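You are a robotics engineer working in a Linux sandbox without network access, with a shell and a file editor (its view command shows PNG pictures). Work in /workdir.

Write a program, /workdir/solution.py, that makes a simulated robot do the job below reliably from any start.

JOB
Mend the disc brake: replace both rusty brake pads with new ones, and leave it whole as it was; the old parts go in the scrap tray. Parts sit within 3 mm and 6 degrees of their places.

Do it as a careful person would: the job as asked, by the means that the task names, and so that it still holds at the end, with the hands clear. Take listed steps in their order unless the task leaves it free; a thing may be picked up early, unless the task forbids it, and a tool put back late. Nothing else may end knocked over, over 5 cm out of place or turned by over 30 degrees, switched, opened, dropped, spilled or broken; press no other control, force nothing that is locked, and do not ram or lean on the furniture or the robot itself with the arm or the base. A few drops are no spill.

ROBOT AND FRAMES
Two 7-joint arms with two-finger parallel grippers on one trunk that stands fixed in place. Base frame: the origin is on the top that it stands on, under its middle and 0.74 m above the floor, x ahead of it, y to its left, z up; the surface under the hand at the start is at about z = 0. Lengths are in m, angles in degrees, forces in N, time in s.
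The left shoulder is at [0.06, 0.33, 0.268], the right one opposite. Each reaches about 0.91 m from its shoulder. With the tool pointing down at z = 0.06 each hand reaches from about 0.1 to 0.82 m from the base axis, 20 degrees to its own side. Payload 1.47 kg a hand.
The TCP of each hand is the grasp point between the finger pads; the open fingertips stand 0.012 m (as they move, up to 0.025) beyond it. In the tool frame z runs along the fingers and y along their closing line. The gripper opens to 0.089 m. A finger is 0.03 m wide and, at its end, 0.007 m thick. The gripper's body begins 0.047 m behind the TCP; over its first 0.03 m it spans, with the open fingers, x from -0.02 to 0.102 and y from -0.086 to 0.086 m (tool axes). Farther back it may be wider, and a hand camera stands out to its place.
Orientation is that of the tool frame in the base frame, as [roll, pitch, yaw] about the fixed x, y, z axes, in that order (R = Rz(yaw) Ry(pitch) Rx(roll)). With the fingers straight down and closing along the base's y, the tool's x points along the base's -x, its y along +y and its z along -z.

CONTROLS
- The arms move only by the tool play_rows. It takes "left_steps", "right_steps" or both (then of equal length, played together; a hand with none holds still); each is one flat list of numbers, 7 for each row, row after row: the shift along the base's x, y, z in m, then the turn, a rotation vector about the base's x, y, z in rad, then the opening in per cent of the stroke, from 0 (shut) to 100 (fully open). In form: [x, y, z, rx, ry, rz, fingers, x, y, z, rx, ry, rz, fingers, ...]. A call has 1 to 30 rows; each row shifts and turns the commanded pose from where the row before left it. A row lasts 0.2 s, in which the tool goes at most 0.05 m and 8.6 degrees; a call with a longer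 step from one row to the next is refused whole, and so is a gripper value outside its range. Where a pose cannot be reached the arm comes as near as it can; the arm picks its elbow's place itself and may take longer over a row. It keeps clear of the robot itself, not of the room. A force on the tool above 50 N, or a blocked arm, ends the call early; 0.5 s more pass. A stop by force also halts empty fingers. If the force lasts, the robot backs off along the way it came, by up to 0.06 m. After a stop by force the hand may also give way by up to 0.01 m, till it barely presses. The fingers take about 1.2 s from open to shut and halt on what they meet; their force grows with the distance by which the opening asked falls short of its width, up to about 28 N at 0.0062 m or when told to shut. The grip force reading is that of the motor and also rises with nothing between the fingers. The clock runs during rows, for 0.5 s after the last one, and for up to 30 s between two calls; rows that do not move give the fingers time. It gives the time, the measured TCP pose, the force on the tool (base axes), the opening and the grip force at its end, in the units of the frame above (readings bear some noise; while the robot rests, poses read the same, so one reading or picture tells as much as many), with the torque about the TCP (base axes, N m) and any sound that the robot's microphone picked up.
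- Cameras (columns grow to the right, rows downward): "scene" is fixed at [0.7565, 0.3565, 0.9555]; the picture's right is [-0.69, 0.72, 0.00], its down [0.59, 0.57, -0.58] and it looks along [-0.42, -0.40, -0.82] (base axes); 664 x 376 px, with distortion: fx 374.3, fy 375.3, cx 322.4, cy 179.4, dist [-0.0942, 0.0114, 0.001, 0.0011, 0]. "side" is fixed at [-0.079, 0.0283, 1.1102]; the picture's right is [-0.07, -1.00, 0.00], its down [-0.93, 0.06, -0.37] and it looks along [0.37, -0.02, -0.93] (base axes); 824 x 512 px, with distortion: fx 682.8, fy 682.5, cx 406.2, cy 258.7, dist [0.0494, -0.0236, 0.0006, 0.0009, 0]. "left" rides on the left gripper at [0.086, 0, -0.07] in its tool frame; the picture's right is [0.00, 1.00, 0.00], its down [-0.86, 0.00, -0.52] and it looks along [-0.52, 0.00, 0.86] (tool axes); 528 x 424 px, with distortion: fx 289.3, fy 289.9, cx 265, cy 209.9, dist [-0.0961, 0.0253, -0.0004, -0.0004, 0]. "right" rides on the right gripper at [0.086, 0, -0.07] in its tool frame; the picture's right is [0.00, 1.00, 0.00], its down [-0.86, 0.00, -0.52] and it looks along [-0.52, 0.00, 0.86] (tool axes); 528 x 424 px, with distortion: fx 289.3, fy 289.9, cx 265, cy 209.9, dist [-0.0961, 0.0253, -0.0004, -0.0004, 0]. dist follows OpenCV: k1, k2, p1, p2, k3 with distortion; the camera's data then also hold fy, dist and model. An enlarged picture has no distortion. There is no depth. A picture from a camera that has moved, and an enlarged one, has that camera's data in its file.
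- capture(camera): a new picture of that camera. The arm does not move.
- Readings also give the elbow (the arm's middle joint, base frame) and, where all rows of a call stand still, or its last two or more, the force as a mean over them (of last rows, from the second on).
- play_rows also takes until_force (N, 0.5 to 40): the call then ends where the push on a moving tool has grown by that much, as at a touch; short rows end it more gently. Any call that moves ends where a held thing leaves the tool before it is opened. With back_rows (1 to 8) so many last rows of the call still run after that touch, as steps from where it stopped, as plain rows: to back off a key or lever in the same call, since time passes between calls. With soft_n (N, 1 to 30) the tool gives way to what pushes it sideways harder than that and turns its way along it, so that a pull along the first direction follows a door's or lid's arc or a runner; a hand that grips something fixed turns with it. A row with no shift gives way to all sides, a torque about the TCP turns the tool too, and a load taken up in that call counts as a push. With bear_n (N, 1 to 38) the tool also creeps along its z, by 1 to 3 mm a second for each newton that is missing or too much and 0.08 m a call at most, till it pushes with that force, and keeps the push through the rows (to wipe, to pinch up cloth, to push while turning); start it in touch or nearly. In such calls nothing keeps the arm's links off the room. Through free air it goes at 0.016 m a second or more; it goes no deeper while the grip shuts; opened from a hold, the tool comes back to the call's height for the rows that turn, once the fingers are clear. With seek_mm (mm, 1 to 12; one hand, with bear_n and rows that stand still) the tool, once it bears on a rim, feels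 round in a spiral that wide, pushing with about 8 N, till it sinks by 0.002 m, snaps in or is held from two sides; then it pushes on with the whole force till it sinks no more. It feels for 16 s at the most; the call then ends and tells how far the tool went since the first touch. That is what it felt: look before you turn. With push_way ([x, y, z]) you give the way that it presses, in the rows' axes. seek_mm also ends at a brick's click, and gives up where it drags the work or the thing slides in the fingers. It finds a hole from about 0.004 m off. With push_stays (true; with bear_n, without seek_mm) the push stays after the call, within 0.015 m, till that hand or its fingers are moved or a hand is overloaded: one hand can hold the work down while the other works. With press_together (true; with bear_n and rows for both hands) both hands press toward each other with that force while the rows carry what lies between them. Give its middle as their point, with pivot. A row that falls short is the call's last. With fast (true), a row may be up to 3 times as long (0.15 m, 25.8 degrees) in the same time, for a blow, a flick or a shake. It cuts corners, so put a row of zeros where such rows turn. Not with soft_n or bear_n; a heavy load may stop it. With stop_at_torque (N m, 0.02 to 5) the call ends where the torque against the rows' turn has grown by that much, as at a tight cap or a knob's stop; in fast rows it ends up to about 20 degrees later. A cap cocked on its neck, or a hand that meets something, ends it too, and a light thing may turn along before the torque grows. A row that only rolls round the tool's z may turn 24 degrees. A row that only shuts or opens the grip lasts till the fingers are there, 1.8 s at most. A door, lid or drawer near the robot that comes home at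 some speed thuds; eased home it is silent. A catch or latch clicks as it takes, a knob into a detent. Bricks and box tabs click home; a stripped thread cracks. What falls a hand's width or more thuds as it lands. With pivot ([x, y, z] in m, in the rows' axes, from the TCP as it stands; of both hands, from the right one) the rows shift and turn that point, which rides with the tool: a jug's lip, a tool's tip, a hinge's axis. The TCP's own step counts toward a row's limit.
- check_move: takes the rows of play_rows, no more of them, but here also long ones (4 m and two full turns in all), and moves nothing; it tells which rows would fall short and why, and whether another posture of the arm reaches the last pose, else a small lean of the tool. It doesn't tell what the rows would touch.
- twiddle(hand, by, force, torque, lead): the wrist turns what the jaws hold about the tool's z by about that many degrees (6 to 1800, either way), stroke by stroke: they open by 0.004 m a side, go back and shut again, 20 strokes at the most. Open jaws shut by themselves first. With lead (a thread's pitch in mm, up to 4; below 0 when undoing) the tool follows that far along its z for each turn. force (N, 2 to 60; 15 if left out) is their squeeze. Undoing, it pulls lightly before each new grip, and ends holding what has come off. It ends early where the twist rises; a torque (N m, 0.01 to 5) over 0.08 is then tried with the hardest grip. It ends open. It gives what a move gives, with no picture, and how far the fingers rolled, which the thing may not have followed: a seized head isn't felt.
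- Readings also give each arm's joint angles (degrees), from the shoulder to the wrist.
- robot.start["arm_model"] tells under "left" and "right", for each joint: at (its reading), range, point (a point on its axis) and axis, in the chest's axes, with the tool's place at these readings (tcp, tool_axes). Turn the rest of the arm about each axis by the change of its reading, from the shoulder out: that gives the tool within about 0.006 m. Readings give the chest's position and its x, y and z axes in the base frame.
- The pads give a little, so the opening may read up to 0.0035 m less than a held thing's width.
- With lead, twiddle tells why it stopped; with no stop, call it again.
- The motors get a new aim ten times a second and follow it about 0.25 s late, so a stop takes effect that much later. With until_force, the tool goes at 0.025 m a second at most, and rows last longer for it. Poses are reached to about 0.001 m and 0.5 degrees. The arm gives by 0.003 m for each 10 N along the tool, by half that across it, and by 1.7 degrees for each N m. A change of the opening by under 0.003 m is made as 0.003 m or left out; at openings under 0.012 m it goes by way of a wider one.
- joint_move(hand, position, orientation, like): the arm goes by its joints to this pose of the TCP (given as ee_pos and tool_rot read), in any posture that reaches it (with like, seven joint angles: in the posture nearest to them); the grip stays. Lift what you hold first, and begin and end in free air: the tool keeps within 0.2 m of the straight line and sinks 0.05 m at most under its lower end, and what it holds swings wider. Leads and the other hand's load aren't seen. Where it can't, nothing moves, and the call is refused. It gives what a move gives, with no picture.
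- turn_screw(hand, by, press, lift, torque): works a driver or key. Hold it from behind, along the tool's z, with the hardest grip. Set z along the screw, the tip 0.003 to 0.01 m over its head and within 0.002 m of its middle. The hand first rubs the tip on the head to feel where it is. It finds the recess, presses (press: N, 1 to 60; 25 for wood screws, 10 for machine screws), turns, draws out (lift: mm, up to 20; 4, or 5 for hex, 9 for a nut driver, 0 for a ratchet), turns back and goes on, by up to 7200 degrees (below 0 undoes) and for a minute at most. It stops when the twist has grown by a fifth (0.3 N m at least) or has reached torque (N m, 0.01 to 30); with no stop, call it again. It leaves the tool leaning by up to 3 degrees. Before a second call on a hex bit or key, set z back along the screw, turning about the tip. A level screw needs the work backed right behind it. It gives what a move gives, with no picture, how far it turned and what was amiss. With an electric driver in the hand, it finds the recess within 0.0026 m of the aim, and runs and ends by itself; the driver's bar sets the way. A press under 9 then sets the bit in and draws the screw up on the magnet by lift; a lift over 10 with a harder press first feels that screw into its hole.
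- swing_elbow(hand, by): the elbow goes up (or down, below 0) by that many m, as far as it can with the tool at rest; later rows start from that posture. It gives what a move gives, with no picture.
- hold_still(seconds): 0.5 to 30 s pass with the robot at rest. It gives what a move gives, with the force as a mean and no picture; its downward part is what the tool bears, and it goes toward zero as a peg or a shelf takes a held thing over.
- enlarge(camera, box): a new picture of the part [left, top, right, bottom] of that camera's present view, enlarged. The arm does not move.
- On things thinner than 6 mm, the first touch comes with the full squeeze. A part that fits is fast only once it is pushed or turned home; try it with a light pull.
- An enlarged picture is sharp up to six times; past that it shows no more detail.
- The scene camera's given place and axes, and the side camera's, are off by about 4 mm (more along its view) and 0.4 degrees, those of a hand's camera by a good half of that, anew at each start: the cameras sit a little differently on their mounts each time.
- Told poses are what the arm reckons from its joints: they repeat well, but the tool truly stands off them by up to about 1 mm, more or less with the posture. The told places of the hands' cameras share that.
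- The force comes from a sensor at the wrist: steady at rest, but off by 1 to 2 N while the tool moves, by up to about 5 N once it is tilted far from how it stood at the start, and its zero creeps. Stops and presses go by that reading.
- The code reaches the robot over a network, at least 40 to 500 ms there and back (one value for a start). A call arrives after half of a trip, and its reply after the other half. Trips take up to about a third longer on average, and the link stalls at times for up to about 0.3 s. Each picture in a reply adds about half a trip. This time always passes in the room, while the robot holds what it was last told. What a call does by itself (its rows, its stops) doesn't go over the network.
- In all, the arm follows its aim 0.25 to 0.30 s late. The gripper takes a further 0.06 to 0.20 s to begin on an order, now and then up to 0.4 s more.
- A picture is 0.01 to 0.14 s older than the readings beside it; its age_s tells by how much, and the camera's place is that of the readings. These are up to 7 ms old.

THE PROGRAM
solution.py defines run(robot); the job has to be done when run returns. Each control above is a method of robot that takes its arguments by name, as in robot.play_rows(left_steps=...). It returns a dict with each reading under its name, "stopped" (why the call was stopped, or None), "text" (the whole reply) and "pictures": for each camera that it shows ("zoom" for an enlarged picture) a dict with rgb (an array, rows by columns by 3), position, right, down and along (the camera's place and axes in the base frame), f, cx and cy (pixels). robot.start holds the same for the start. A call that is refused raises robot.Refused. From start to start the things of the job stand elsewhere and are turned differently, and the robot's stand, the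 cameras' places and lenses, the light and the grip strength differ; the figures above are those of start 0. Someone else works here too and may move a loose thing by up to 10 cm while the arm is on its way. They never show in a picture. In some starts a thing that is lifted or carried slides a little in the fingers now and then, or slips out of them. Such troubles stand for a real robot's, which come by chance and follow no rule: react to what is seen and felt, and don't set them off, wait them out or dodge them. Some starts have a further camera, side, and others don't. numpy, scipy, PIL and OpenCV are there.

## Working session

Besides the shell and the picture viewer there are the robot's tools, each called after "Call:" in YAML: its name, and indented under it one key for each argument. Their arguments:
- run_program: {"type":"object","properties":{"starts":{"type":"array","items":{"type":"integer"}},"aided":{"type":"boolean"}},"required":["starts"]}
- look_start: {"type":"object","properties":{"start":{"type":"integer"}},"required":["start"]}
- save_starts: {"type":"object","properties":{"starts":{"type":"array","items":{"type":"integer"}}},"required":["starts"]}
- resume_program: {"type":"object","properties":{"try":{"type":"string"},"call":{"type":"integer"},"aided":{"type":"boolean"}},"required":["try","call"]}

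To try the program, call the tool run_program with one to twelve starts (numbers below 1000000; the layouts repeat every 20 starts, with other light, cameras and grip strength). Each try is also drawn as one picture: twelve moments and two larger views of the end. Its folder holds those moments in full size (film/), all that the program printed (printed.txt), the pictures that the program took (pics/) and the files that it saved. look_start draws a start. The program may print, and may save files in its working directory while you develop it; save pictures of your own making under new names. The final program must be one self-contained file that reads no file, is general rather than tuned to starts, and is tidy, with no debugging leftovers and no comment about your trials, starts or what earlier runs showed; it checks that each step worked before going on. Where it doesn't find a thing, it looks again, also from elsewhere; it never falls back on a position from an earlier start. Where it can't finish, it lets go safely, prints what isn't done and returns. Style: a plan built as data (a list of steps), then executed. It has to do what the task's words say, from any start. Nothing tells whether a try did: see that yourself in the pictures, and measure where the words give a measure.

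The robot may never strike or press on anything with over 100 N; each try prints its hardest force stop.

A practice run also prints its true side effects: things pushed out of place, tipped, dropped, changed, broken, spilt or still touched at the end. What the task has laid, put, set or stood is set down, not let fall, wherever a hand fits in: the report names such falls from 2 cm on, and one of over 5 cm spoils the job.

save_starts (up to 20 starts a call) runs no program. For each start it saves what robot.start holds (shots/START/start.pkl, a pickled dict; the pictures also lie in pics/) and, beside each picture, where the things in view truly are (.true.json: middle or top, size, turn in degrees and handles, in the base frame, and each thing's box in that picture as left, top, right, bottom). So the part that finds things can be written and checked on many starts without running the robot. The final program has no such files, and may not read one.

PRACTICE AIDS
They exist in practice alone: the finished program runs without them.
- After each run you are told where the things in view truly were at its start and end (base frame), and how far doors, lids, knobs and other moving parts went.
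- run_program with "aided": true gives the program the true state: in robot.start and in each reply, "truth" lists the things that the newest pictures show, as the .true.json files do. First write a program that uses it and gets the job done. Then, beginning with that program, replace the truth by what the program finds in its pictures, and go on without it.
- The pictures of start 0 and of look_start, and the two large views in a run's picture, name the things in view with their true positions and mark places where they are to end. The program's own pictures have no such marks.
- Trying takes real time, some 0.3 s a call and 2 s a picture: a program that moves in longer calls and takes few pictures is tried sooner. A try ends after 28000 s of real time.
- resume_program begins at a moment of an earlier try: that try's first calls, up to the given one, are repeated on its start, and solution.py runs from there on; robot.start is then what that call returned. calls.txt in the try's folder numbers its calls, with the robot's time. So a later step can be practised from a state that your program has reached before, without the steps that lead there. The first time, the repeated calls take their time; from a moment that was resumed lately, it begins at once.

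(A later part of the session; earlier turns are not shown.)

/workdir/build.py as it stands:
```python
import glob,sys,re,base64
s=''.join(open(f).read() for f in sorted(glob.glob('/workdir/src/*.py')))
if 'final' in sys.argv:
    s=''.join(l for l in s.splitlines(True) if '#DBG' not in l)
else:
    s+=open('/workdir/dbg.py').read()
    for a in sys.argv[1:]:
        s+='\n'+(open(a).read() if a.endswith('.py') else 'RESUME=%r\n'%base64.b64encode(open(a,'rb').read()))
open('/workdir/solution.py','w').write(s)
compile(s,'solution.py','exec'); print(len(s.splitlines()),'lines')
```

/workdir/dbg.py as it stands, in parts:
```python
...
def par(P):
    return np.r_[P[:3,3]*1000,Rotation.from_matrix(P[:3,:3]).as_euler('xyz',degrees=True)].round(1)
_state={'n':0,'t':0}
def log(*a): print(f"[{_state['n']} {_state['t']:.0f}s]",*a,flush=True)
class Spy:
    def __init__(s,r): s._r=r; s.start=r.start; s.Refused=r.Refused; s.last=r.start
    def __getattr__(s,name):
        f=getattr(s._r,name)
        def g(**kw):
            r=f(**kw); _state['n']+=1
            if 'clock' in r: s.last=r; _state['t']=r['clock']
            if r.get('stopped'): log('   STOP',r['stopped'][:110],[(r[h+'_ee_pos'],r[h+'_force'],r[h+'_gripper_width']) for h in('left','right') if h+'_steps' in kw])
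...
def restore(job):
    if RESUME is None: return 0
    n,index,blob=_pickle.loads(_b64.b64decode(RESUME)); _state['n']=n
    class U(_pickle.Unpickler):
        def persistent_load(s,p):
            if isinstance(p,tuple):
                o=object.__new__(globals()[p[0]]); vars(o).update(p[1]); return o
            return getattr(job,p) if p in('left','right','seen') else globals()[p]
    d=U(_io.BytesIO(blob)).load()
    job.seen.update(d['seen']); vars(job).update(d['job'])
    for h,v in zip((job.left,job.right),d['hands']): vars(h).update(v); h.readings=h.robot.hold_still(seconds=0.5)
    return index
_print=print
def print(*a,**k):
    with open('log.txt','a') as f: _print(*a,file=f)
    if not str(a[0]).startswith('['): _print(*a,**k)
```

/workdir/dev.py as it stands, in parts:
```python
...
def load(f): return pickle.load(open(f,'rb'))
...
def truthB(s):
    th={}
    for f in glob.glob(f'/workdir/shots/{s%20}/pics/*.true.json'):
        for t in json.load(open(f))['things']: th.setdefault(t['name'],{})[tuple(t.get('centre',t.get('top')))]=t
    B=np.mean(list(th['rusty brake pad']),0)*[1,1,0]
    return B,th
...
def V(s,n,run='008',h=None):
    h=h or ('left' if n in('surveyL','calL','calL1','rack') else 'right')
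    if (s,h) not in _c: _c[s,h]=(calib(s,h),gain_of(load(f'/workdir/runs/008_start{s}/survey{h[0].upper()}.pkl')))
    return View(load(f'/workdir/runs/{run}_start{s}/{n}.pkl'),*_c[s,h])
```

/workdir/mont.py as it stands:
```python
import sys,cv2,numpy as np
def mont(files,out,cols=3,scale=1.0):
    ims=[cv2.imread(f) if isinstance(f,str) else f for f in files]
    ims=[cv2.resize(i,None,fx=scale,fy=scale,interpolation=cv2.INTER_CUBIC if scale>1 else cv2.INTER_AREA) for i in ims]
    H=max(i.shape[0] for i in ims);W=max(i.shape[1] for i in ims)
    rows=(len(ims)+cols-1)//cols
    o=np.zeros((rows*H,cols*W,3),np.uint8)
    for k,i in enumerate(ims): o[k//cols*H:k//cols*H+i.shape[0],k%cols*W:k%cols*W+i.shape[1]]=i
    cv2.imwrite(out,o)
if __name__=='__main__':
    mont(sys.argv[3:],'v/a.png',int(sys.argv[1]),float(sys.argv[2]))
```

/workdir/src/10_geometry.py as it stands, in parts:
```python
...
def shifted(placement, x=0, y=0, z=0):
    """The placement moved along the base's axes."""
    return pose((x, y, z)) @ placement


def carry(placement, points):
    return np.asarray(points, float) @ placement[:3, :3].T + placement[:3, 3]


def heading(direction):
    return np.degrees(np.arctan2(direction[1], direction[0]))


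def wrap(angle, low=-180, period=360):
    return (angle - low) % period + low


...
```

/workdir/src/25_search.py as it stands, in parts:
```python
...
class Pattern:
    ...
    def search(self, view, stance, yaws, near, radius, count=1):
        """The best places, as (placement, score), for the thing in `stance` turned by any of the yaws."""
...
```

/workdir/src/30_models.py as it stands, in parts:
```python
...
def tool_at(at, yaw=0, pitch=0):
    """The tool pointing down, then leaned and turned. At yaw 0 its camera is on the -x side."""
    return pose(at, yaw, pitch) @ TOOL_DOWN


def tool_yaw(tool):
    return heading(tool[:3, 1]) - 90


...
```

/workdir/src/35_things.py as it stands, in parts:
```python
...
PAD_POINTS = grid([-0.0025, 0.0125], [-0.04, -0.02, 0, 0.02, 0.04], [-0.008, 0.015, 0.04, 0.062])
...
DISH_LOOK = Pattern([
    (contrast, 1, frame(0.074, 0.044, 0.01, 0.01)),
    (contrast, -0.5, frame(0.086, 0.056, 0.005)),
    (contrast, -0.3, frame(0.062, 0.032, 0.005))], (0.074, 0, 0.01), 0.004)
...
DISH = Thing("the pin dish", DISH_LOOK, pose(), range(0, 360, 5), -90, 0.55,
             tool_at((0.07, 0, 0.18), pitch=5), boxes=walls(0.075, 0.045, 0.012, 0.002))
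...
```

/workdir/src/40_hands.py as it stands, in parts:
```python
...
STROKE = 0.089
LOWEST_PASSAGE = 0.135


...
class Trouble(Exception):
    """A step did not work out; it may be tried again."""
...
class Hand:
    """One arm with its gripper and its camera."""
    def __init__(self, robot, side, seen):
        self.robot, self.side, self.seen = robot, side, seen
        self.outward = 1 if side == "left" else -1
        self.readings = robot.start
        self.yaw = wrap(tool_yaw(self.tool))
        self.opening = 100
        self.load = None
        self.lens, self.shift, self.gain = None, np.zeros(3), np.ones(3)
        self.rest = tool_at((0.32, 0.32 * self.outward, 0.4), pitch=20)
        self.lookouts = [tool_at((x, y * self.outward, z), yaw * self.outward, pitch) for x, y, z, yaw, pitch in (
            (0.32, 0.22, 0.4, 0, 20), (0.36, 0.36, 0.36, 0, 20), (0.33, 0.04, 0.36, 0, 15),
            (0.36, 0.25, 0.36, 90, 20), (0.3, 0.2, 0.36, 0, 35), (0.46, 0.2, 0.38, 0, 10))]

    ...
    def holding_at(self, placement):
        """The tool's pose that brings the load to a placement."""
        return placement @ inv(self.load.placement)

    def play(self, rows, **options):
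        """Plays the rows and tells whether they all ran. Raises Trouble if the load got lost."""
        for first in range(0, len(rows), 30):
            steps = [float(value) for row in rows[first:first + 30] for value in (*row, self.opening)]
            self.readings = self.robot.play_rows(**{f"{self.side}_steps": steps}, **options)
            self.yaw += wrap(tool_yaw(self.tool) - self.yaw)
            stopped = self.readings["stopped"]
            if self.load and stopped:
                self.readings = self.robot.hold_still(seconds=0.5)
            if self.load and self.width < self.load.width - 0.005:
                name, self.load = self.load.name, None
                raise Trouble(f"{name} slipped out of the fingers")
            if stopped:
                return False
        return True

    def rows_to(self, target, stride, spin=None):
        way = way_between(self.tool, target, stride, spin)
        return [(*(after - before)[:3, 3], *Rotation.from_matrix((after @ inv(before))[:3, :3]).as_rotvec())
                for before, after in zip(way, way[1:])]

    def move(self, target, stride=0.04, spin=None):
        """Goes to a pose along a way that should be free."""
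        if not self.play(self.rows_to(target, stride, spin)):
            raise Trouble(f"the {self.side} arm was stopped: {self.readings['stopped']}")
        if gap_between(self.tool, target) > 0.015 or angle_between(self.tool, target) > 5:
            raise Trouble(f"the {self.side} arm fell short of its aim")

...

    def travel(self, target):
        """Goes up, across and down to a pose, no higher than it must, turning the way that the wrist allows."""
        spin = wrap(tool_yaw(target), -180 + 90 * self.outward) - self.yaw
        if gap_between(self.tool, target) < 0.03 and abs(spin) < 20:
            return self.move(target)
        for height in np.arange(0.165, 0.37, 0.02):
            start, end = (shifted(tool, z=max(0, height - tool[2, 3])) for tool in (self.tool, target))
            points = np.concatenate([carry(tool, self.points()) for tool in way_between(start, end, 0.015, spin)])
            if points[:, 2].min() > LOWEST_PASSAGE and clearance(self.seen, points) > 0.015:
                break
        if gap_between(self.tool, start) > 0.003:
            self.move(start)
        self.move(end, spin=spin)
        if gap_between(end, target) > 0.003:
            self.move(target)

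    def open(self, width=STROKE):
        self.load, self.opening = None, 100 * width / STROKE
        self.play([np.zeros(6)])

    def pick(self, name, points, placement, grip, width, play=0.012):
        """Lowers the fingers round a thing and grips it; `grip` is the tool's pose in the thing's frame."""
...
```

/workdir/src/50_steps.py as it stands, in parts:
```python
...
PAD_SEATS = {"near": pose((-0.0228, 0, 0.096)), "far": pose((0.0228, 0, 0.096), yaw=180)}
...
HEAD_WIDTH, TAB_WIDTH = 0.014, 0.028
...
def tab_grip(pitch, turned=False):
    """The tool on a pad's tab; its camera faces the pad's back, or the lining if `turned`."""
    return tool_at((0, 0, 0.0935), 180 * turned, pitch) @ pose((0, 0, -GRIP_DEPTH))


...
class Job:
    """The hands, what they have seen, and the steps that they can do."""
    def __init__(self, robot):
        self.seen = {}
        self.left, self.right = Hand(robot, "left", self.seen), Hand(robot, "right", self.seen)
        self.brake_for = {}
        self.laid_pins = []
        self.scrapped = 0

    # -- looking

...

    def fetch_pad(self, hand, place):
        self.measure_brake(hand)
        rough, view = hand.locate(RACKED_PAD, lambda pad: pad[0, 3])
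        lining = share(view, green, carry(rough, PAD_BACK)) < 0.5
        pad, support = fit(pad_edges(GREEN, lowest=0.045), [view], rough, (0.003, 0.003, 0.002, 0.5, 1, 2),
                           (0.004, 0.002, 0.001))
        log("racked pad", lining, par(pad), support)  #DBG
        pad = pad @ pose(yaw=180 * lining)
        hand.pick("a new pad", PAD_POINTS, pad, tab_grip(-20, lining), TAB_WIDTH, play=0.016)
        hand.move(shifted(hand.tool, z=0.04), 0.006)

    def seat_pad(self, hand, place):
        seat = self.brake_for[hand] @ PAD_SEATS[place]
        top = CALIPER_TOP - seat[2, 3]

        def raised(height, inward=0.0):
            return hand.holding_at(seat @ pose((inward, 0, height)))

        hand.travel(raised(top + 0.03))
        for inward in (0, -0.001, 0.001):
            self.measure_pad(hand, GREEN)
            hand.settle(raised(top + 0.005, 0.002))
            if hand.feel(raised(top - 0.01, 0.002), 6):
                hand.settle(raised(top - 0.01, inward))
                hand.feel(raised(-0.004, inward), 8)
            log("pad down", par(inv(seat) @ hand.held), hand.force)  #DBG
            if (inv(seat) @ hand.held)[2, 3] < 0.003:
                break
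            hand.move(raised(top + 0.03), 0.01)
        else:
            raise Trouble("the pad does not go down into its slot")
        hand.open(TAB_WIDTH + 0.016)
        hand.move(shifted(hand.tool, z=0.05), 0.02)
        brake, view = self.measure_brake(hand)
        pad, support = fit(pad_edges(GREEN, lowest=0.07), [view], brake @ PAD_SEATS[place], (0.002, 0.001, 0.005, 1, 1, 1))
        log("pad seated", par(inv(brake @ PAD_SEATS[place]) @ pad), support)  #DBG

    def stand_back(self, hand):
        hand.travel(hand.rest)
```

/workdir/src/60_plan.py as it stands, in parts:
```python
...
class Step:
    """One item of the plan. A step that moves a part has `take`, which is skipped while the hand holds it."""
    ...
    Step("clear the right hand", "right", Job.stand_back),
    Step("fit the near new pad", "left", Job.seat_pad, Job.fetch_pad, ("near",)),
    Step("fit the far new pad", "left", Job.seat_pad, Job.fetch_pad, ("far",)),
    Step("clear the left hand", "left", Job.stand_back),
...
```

View /workdir/runs/015_start1/film.png

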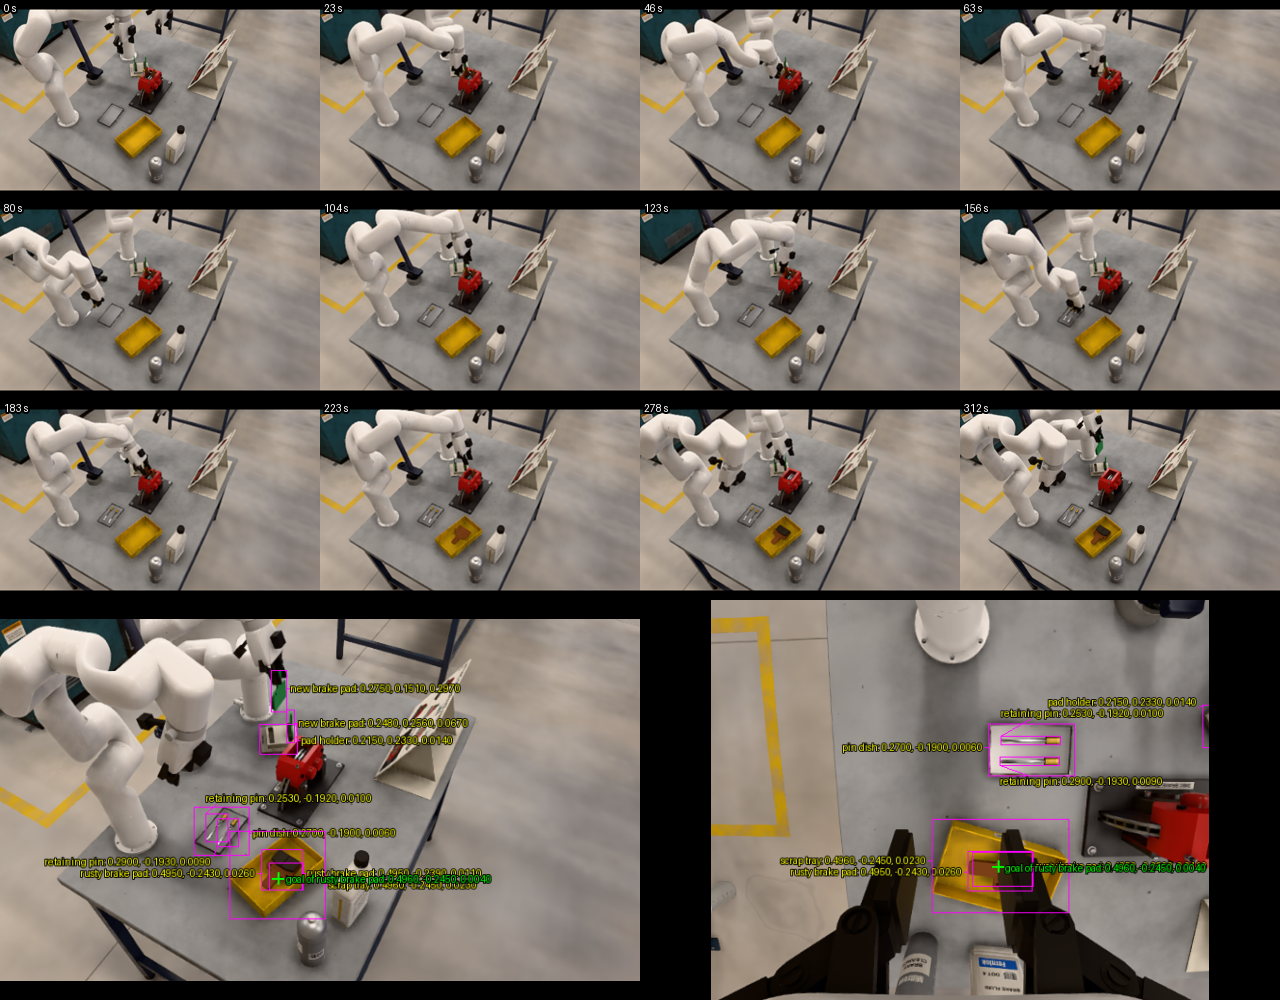

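```bash
cd /workdir && cat > x.py <<'EOF'
def run(robot):
    r=robot.hold_still(seconds=0.5)
    print(r['text'])
    import pickle; pickle.dump(r,open('r.pkl','wb'))
    h=Hand(robot,'left',{}); h.readings=r
    for yaw,pitch,z in ((180,-20,0.36),(180,-20,0.3),(180,-35,0.3),(180,-45,0.3),(180,0,0.3)):
        rows=h.rows_to(tool_at((0.367,0.075,z),yaw,pitch),0.04)
        print(yaw,pitch,z,robot.check_move(left_steps=[float(v) for row in rows for v in (*row,0)])['text'][:600])
EOF
python3 build.py x.py; python3 - <<'EOF'
import pickle,numpy as np
s=pickle.load(open('/workdir/shots/0/start.pkl','rb'))
import pprint; pprint.pprint(s['arm_model']['left'],width=200)
EOF
```

```text
1120 lines
{'at': [40.47, -10.98, -3.27, 92.31, -0.71, 98.66, -142.86],
 'axis': [[0.0, 0.0, -1.0], [0.6491, 0.7607, 0.0], [0.1449, -0.1236, -0.9817], [0.6054, 0.7958, -0.0109], [-0.7878, 0.5973, -0.1504], [0.604, 0.797, 0.0014], [-0.0007, -0.0012, 1.0]],
 'point': [[0.06, 0.33, 0.0], [0.06, 0.33, 0.0], [0.0175, 0.3662, 0.2877], [0.0586, 0.3351, 0.2977], [0.3197, 0.1383, 0.4258], [0.3197, 0.1383, 0.4258], [0.3803, 0.0925, 0.3288]],
 'range': [[-175.0, 175.0], [-116.0, 118.0], [-175.0, 175.0], [-3.0, 181.0], [-175.0, 175.0], [-95.0, 178.0], [-175.0, 175.0]],
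 'slides': [False, False, False, False, False, False, False],
 'tcp': [0.3804, 0.0927, 0.179],
 'tool_axes': [[-1.0, 0.0003, -0.0007], [0.0003, 1.0, 0.0012], [0.0007, 0.0012, -1.0]]}
```

Call:
resume_program:
  try: "015_start1"
  call: 182

```text
start 1: the program ran to its end; ended at 311 s after 6 calls; force stops 0; side effects: bp pad0 is still touched; picture: runs/016_start1/film.png
truly, at the start (base frame, m): new brake pad middle [0.194, 0.218, 0.067], turned -54.0 degrees; new brake pad middle [0.248, 0.256, 0.067], turned 126.0 degrees; retaining pin middle [0.378, 0.103, 0.15], turned -90.0 degrees; retaining pin middle [0.378, 0.047, 0.15], turned -90.0 degrees; rusty brake pad middle [0.372, 0.075, 0.153], turned -90.0 degrees; rusty brake pad middle [0.408, 0.075, 0.153], turned 90.0 degrees; scrap tray inside top [0.496, -0.245, 0.004], turned -107.0 degrees; pad holder middle [0.215, 0.233, 0.014], turned -54.0 degrees; leaflet middle [0.677, 0.425, 0.133], turned -89.0 degrees; pin dish middle [0.27, -0.19, 0.006], turned -90.0 degrees
truly, at the end (base frame, m): new brake pad middle [0.275, 0.151, 0.297], turned 97.0 degrees; new brake pad middle [0.248, 0.256, 0.067], turned 126.0 degrees; retaining pin middle [0.29, -0.193, 0.009], turned -178.0 degrees; retaining pin middle [0.253, -0.192, 0.01], turned 180.0 degrees; rusty brake pad middle [0.495, -0.239, 0.011], turned 173.0 degrees; rusty brake pad middle [0.495, -0.243, 0.026], turned -7.0 degrees; scrap tray inside top [0.496, -0.245, 0.004], turned -107.0 degrees; pad holder middle [0.215, 0.233, 0.014], turned -54.0 degrees; pin dish middle [0.27, -0.19, 0.006], turned -90.0 degrees; scrap tray middle [0.496, -0.245, 0.023], turned -107.0 degrees
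clock: 309.1
left_ee_pos: [0.2762, 0.1519, 0.3449]
left_tool_rot: [-179.6, 19.7, -173.0]
left_force: [-0.3, -0.9, -2.6]
left_mean force: [-0.24, -0.95, -2.54]
left_ft_torque: [0.14, -0.02, 0.05]
left_gripper_width: 0.0281
left_finger_force: 27.8
left_joint angles: [-39.8, -87.3, 35.0, 137.3, 44.5, 101.7, 175.1]
left_elbow: [-0.1441, 0.1209, 0.3247]
right_ee_pos: [0.3197, -0.3186, 0.4005]
right_tool_rot: [179.8, -20.1, -179.9]
right_force: [-0.1, 1.0, -0.2]
right_mean force: [-0.16, 0.87, -0.25]
right_ft_torque: [-0.13, 0.01, 0.04]
right_gripper_width: 0.0396
right_finger_force: 0.0
right_joint angles: [10.9, -22.7, -6.8, 108.8, -0.8, 113.8, -175.2]
right_elbow: [-0.0029, -0.3478, 0.5578]
chest position: [-0.0, -0.0, 0.268]
chest axes: [[1.0, 0.0, 0.0], [0.0, 1.0, 0.0], [0.0, 0.0, 1.0]]
180 -20 0.36 left hand would fall short: row 1, 2, 3, 4, 5, 6, 7, 8, 9, 10, 11, 12, 13, 14, 15, 16, 17, 18, 19, 20, 21, 22 (row 1: the arm would meet the robot's body; short by 0.005 m and 8.0 degrees; another posture of the arm reaches the last pose)
180 -20 0.3 left hand would fall short: row 1, 2, 3, 4, 5, 6, 7, 8, 9, 10, 11, 12, 13, 14, 15, 16, 17, 18, 19, 20, 21, 22 (row 1: the arm would meet the robot's body; short by 0.006 m and 8.0 degrees; another posture of the arm reaches the last pose)
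180 -35 0.3 left hand would fall short: row 1, 2, 3, 4, 5, 6, 7, 8, 9, 10, 11, 12, 13, 14, 15, 16, 17, 18, 19, 20, 21, 22, 23, 24 (row 1: the arm would meet the robot's body; short by 0.005 m and 7.0 degrees; another posture of the arm reaches the last pose)
180 -45 0.3 left hand would fall short: row 1, 2, 3, 4, 5, 6, 7, 8, 9, 10, 11, 12, 13, 14, 15, 16, 17, 18, 19, 20, 21, 22, 23, 24, 25 (row 1: the arm would meet the robot's body; short by 0.005 m and 7.0 degrees; another posture of the arm reaches the last pose)
180 0 0.3 left hand would fall short: row 1, 2, 3, 4, 5, 6, 7, 8, 9, 10, 11, 12, 13, 14, 15, 16, 17, 18, 19, 20, 21, 22, 23, 24, 25 (row 1: the arm would meet the robot's body; short by 0.005 m and 7.0 degrees; another posture of the arm reaches the last pose)
```

```bash
cd /workdir && python3 - <<'EOF'
s=open('src/40_hands.py').read()
s=s.replace('''        self.yaw = wrap(tool_yaw(self.tool))
''','''        self.shoulder = np.add(robot.start["chest position"], robot.start["arm_model"][side]["point"][0])  
''').replace("[0])  \n","[0])\n")
s=s.replace('''            self.yaw += wrap(tool_yaw(self.tool) - self.yaw)
''','')
s=s.replace('''    def travel(self, target):
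        """Goes up, across and down to a pose, no higher than it must, turning the way that the wrist allows."""
        spin = wrap(tool_yaw(target), -180 + 90 * self.outward) - self.yaw
''','''    def spin_to(self, target):
        """The turn about the vertical that reaches a pose without winding the wrist past its end."""
        def unwound(tool, least):
            bearing = heading(carry(tool, WRIST) - self.shoulder)
            return bearing + self.outward * wrap(self.outward * (tool_yaw(tool) - bearing), least)

        return unwound(target, -20) - unwound(self.tool, self.readings[f"{self.side}_joint angles"][6])

    def travel(self, target):
        """Goes up, across and down to a pose, no higher than it must."""
        spin = self.spin_to(target)
''')
s=s.replace('''LOWEST_PASSAGE = 0.135
''','''WRIST = (0, 0, -0.247)
LOWEST_PASSAGE = 0.135
''')
s=s.replace('''            raise Trouble(f"the {self.side} arm fell short of its aim")''','''            log("short", par(target), par(self.tool), self.readings[f"{self.side}_joint angles"])  #DBG
            raise Trouble(f"the {self.side} arm fell short of its aim")''')
open('src/40_hands.py','w').write(s)
s=open('src/50_steps.py').read()
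s=s.replace('''    def fetch_pad(self, hand, place):
''','''    def fetch_pad(self, hand):
''').replace('''        hand.pick("a new pad", PAD_POINTS, pad, tab_grip(-20, lining), TAB_WIDTH, play=0.016)
''','''        turned = lining if len(self.empty_slots) == 2 else "far" in self.empty_slots
        hand.travel(shifted(pad @ tab_grip(-20, turned), z=0.05)) if turned != lining else None
        hand.pick("a new pad", PAD_POINTS, pad, tab_grip(-20, turned), TAB_WIDTH, play=0.016)
''').replace('''    def seat_pad(self, hand, place):
''','''    def seat_pad(self, hand):
        place = min(self.empty_slots, key=lambda place: abs(wrap(tool_yaw(hand.holding_at(PAD_SEATS[place])))))
''').replace('''        log("pad seated", par(inv(brake @ PAD_SEATS[place]) @ pad), support)  #DBG
''','''        log("pad seated", par(inv(brake @ PAD_SEATS[place]) @ pad), support)  #DBG
        self.empty_slots.remove(place)
''').replace('''        self.scrapped = 0
''','''        self.scrapped = 0
        self.empty_slots = list(PAD_SEATS)
''')
open('src/50_steps.py','w').write(s)
s=open('src/60_plan.py').read()
s=s.replace('''Step("fit the near new pad", "left", Job.seat_pad, Job.fetch_pad, ("near",))''','''Step("fit the first new pad", "left", Job.seat_pad, Job.fetch_pad)''')
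s=s.replace('''Step("fit the far new pad", "left", Job.seat_pad, Job.fetch_pad, ("far",))''','''Step("fit the second new pad", "left", Job.seat_pad, Job.fetch_pad)''')
open('src/60_plan.py','w').write(s)
s=open('dbg.py').read()
s=s.replace("    for h,v in zip((job.left,job.right),d['hands']): vars(h).update(v); h.readings=h.robot.hold_still(seconds=0.5)\n","    for h,v in zip((job.left,job.right),d['hands']): vars(h).update(v)\n")
s=s.replace("    def __init__(s,r): s._r=r; s.start=r.start; s.Refused=r.Refused; s.last=r.start\n","""    def __init__(s,r):
        s._r=r; s.start=dict(r.start); s.Refused=r.Refused
        if 'left_ee_pos' not in s.start: s.start.update(r.hold_still(seconds=0.5)); _state['extra']=1
        s.start.setdefault('arm_model',{'left':{'point':[[0.06,0.33,0]]},'right':{'point':[[0.06,-0.33,0]]}})
        s.last=s.start
""").replace("_state['n']=n\n","_state['n']=n+_state.get('extra',0)\n")
open('dbg.py','w').write(s)
EOF
python3 build.py runs/014_start1/state164.pkl
```

```text
1131 lines
```

Call:
resume_program:
  try: "014_start1"
  call: 164
  aided: true

```text
start 1: the program ran to its end; ended at 765 s after 230 calls; force stops 0; side effects: none; picture: runs/017_start1/film.png
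truly, at the start (base frame, m): new brake pad middle [0.194, 0.218, 0.067], turned -54.0 degrees; new brake pad middle [0.248, 0.256, 0.067], turned 126.0 degrees; retaining pin middle [0.378, 0.103, 0.15], turned -90.0 degrees; retaining pin middle [0.378, 0.047, 0.15], turned -90.0 degrees; rusty brake pad middle [0.372, 0.075, 0.153], turned -90.0 degrees; rusty brake pad middle [0.408, 0.075, 0.153], turned 90.0 degrees; scrap tray inside top [0.496, -0.245, 0.004], turned -107.0 degrees; pad holder middle [0.215, 0.233, 0.014], turned -54.0 degrees; leaflet middle [0.677, 0.425, 0.133], turned -89.0 degrees; pin dish middle [0.27, -0.19, 0.006], turned -90.0 degrees
truly, at the end (base frame, m): new brake pad middle [0.409, 0.074, 0.153], turned 90.0 degrees; new brake pad middle [0.372, 0.075, 0.153], turned -90.0 degrees; retaining pin middle [0.378, 0.103, 0.15], turned -90.0 degrees; retaining pin middle [0.373, 0.047, 0.15], turned -90.0 degrees; rusty brake pad middle [0.495, -0.239, 0.011], turned 173.0 degrees; rusty brake pad middle [0.495, -0.243, 0.026], turned -7.0 degrees; scrap tray inside top [0.496, -0.245, 0.004], turned -107.0 degrees; scrap tray middle [0.496, -0.245, 0.023], turned -107.0 degrees; pin dish middle [0.275, -0.187, 0.006], turned -91.0 degrees; brake cleaner can middle [0.68, -0.395, 0.097], turned -76.0 degrees; pad holder middle [0.215, 0.233, 0.014], turned -54.0 degrees; brake fluid bottle middle [0.71, -0.245, 0.109], turned -98.0 degrees
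put the right pin back: the pin is not home
put the right pin back: a pin was not found
put the right pin back: the right arm fell short of its aim
Not done: put the right pin back; clear the right hand
```

```bash
cd /workdir && grep -v "   find" runs/017_start1/log.txt | cut -c1-260
```

```text
[164 0s] == fit the first new pad
[166 275s] brake left [389.8  75.6   0.3   0.    0.1   0.1] 0.9900990099009901
[168 282s] racked pad True [ 190.4  213.8    9.7   -0.     0.2 -144.5] 0.9545454545454546
[181 307s] pad in hand [-0.1 -0.7  0.9  0.3  0.6  0.3] [ 412.2   77.   192.5    0.1    0.5 -179.8] 0.9285714285714286
[187 317s]    STOP stopped in row 12 (left hand): the force on the tool changed by as much as was asked; the commanded pose now l [([0.41, 0.0742, 0.2012], [-0.1, -0.7, -2.5], 0.0281)]
[188 319s] pad down [-1.1 -0.1  0.3 -0.1  0.3  0. ] [-0.4 -0.6 -2.8]
[192 323s] brake left [389.7  75.8   0.2   0.1   0.    0.1] 0.9900990099009901
[192 323s] pad seated [-1.1  0.7 -0.5  0.1 -0.4 -0.5] 1.0
[192 323s] == fit the second new pad
[194 325s] brake left [389.8  75.6   0.3   0.    0.    0.1] 0.9900990099009901
[208 366s] racked pad False [ 252.5  258.2    9.5   -0.     0.5 -144.4] 0.9545454545454546
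[222 391s] pad in hand [-0.2 -0.   0.8 -0.5  0.2 -0.3] [365.6  75.  192.3  -0.6   0.2  -0.1] 0.9271523178807947
[230 404s] pad down [ 0.7 -0.3 -0.3 -0.  -0.1  0.1] [-1.1  0.6  3.8]
[234 408s] brake left [389.3  75.6   0.4   0.1   0.2   0. ] 0.9900990099009901
[234 408s] pad seated [-1.4  0.1  2.3 -0.  -0.7  0. ] 0.75
[234 408s] == clear the left hand
[235 411s] == put the left pin back
[238 416s] loose pin [ 288.3 -141.1   11.1    0.     3.   -89.6] 0.8125
[254 440s] pin in hand [-0.4  0.1 -1.2 -0.   0.  -0.1] [215.7 102.9 147.6   0.   -0.1  -0.3] 1.0
[258 446s] entered 0 0 0.07279342439356695 [-0.2  0.3 -0.7]
[269 467s] worked 11 out -0.0035 mm/stroke [4.5 4.9 6.9] [-10.2  -2.2   0.8]
[275 474s] brake right [389.6  74.1  -0.9   0.    0.3  -0.2] 0.9900990099009901
[275 474s] pin in hole 0.0 [ 0.5 -0.6 -0.1 -0.   0.  -0. ] 1.0
[275 474s] == put the right pin back
[278 480s] loose pin [ 252.3 -140.2   11.2   -0.     3.   -90.1] 0.859375
[293 503s] pin in hand [-2.4  0.  -0.7 -0.   0.  -0.2] [212.8  46.5 148.6  -0.1   0.7  -0.1] 1.0
[295 507s] entered 0 0 0.0721485942615897 [-0.2  0.5 -0.4]
[316 548s] worked 21 out -0.0027 mm/stroke [4.6 1.2 1.1 2.5 2.7 3.9 1.9] [-12.4  -1.3   0.2]
[322 555s] brake right [389.7  74.2  -0.8   0.    0.3  -0.2] 0.9851485148514851
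[322 555s] pin in hole 0.005 [-4.2  0.  -0.   0.   0.  -0. ] 1.0
put the right pin back: the pin is not home
[322 555s] == put the right pin back
put the right pin back: a pin was not found
[381 725s] == put the right pin back
[394 765s] short [ 360. -360.  360.  180.  -20.  180.] [ 365.4 -358.3  346.9 -179.7  -18.8  167.6] [168.0, 17.0, -175.5, 112.9, 2.5, 102.8, -175.4]
put the right pin back: the right arm fell short of its aim
Not done: put the right pin back; clear the right hand
```

```bash
cd /workdir && cat > t_a.py <<'EOF'
from dev import *
for s in range(20):
    B,th=truthB(s)
    def one(n):
        if n not in th: return None
        t=list(th[n].values())[0]; c=t.get('centre',t.get('top')); return (round(c[0],3),round(c[1],3),round(t.get('turn',t.get('yaw',0)) or 0))
    print(s,B[:2].round(3),'tray',one('scrap tray'),'rack',one('pad holder'),'leaf',one('leaflet'),'can',one('brake cleaner can'),'bot',one('brake fluid bottle'))
print({k:list(v.values())[0] for k,v in th.items() if k in('leaflet','brake cleaner can','brake fluid bottle','pad holder')}, list(th))
ims=[]
for s in range(10):
    B,th=truthB(s); d=B+[-0.12,-0.265,0]
    out=[]
    for n in('surveyR','dish'):
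        v=V(s,n); r=DISH_LOOK.search(v,DISH.stance,DISH.yaws,d,0.3,3)
        out.append([(tuple(((p[:2,3]-d[:2])*1000).round().astype(int).tolist()),round(float(sc),2)) for p,sc in r])
    print(s,out); ims.append((v.rgb[:,:,::-1]*255).clip(0,255).astype(np.uint8))
for n in (48,90): ims.append(load(f'runs/014_start1/p{n:03d}.pkl')['rgb'][:,:,::-1])
mont(ims,'v/a.png',4,0.7)
EOF
python3 t_a.py
```

```text
0 [ 0.39  -0.075] tray (0.436, -0.372, -95) rack None leaf (0.61, 0.217, -74) can None bot None
1 [0.39  0.075] tray None rack (0.215, 0.233, -54) leaf (0.677, 0.425, -89) can None bot None
2 [0.39  0.025] tray (0.48, -0.287, -94) rack (0.354, 0.29, -77) leaf None can None bot None
3 [0.34  0.025] tray (0.418, -0.277, -104) rack (0.265, 0.28, -97) leaf (0.532, 0.385, -69) can None bot (0.66, -0.295, -98)
4 [0.39  0.075] tray (0.459, -0.257, -85) rack (0.382, 0.356, -53) leaf (0.666, 0.417, -85) can (0.68, -0.395, -76) bot (0.71, -0.245, -98)
5 [0.39  0.025] tray None rack (0.226, 0.249, -80) leaf None can None bot None
6 [ 0.34  -0.025] tray None rack (0.199, 0.246, -75) leaf (0.563, 0.306, -78) can None bot None
7 [ 0.39  -0.075] tray None rack (0.239, 0.201, -55) leaf (0.568, 0.242, -78) can None bot None
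8 [0.39  0.025] tray None rack (0.246, 0.255, -113) leaf (0.615, 0.347, -92) can None bot None
9 [ 0.34  -0.025] tray (0.435, -0.313, -61) rack (0.315, 0.272, -115) leaf (0.567, 0.335, -90) can None bot None
10 [ 0.39  -0.075] tray (0.494, -0.338, -83) rack (0.392, 0.223, -93) leaf (0.662, 0.205, -87) can None bot None
11 [0.39  0.025] tray (0.519, -0.26, -56) rack (0.237, 0.27, -73) leaf (0.565, 0.359, -78) can None bot (0.71, -0.295, -98)
12 [ 0.39  -0.075] tray None rack (0.229, 0.119, -67) leaf (0.631, 0.219, -99) can None bot None
13 [ 0.34  -0.025] tray None rack (0.346, 0.287, -67) leaf (0.574, 0.263, -86) can None bot None
14 [0.39  0.025] tray None rack (0.305, 0.268, -105) leaf None can None bot None
15 [0.34  0.075] tray (0.506, -0.092, -89) rack (0.284, 0.348, -121) leaf None can None bot None
16 [ 0.29  -0.075] tray (0.427, -0.338, -99) rack (0.259, 0.203, -119) leaf (0.501, 0.243, -82) can None bot None
17 [0.34  0.025] tray (0.397, -0.289, -112) rack (0.202, 0.219, -107) leaf (0.599, 0.271, -95) can None bot (0.66, -0.295, -98)
18 [0.39  0.025] tray None rack (0.211, 0.196, -53) leaf None can None bot None
19 [0.39  0.025] tray (0.508, -0.284, -61) rack (0.269, 0.275, -109) leaf None can None bot None
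{'pad holder': {'name': 'pad holder', 'centre': [0.269, 0.275, 0.014], 'size': [0.13, 0.13, 0.028], 'yaw': -109.0, 'tilt': 0, 'foot_top_z': [0.0, 0.028], 'box': [248, 7, 352, 116]}} ['new brake pad', 'retaining pin', 'rusty brake pad', 'scrap tray inside', 'pin dish', 'scrap tray', 'pad holder']
0 [[((-1, 0), 0.73), ((-1, 1), 0.72), ((190, 315), 0.52)], [((0, -2), 0.73), ((0, -2), 0.72), ((188, 40), 0.45)]]
1 [[((0, -4), 0.69), ((0, -3), 0.68), ((122, 155), 0.51)], [((-1, -2), 0.71), ((0, -2), 0.7), ((225, -133), 0.44)]]
2 [[((2, -3), 0.66), ((3, -3), 0.65), ((93, 187), 0.51)], [((0, -1), 0.72), ((0, -2), 0.72), ((0, 22), 0.43)]]
3 [[((-2, -4), 0.55), ((164, 358), 0.53), ((133, 357), 0.52)], [((-2, 1), 0.72), ((-2, 1), 0.72), ((-2, 21), 0.45)]]
4 [[((-1, -4), 0.62), ((-1, -4), 0.61), ((122, 153), 0.52)], [((-2, -4), 0.73), ((-1, -4), 0.71), ((198, -2), 0.45)]]
5 [[((1, -7), 0.65), ((2, -6), 0.65), ((93, 186), 0.49)], [((-1, -3), 0.73), ((-1, -3), 0.73), ((197, 25), 0.41)]]
6 [[((-3, -6), 0.6), ((-3, -5), 0.6), ((127, 156), 0.56)], [((-2, -1), 0.76), ((-2, -1), 0.76), ((217, 1), 0.47)]]
7 [[((1, 0), 0.7), ((1, 0), 0.69), ((193, 315), 0.49)], [((0, -3), 0.61), ((0, -3), 0.61), ((0, 16), 0.37)]]
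8 [[((-1, -4), 0.6), ((-1, -4), 0.6), ((151, -10), 0.5)], [((-1, 0), 0.76), ((-1, 0), 0.76), ((156, -5), 0.53)]]
9 [[((-5, 0), 0.68), ((-4, 0), 0.68), ((127, 159), 0.57)], [((-1, 1), 0.79), ((-1, 1), 0.79), ((200, 41), 0.46)]]
```

View /workdir/v/a.png

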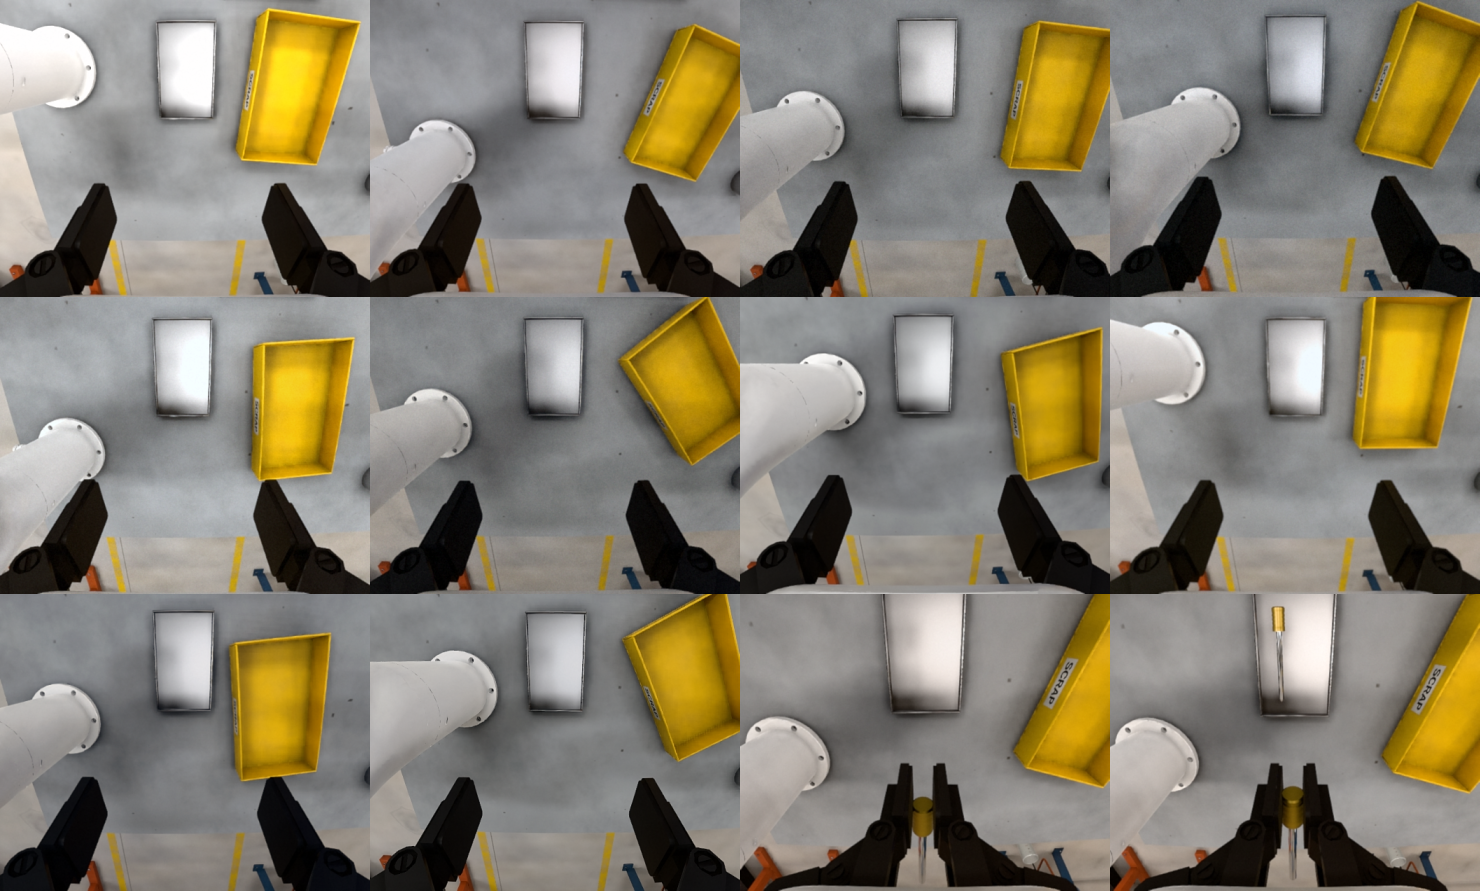

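```bash
cd /workdir && cat > tr.py <<'EOF'
import sys,glob,pickle
run=sys.argv[1]; names=sys.argv[2].split(',')
last=None
for f in sorted(glob.glob(f'runs/{run}/p*.pkl')):
    p=pickle.load(open(f,'rb')); t=p.get('truth') or []
    if isinstance(t,dict): t=t['things']
    row=[(x['name'][:14],[round(v,3) for v in x.get('centre',x.get('top'))],x.get('yaw'),x.get('tilt')) for x in t if any(n in x['name'] for n in names)]
    if row and row!=last: print(f[-8:-4],row); last=row
EOF
python3 tr.py 017_start1 dish; sed -n 236,256p runs/017_start1/calls.txt | tr '\n' ';'
```

```text
p166 [('pin dish', [0.27, -0.19, 0.006], -90.0, 0)]
p254 [('pin dish', [0.272, -0.189, 0.006], -91.0, 0)]
p293 [('pin dish', [0.275, -0.187, 0.006], -91.0, 0)]
236 415.0 s play_rows;237 416.1 s play_rows;238 416.5 s enlarge;239 418.6 s play_rows;240 420.1 s play_rows;241 421.4 s play_rows;242 422.5 s play_rows;243 423.6 s play_rows;244 425.9 s play_rows;245 427.0 s play_rows;246 428.2 s play_rows;247 429.4 s play_rows;248 431.2 s play_rows;249 433.2 s play_rows;250 434.9 s play_rows;251 438.2 s play_rows;252 439.4 s play_rows;253 440.5 s play_rows;254 440.8 s enlarge;255 442.4 s play_rows;256 443.5 s play_rows;
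```

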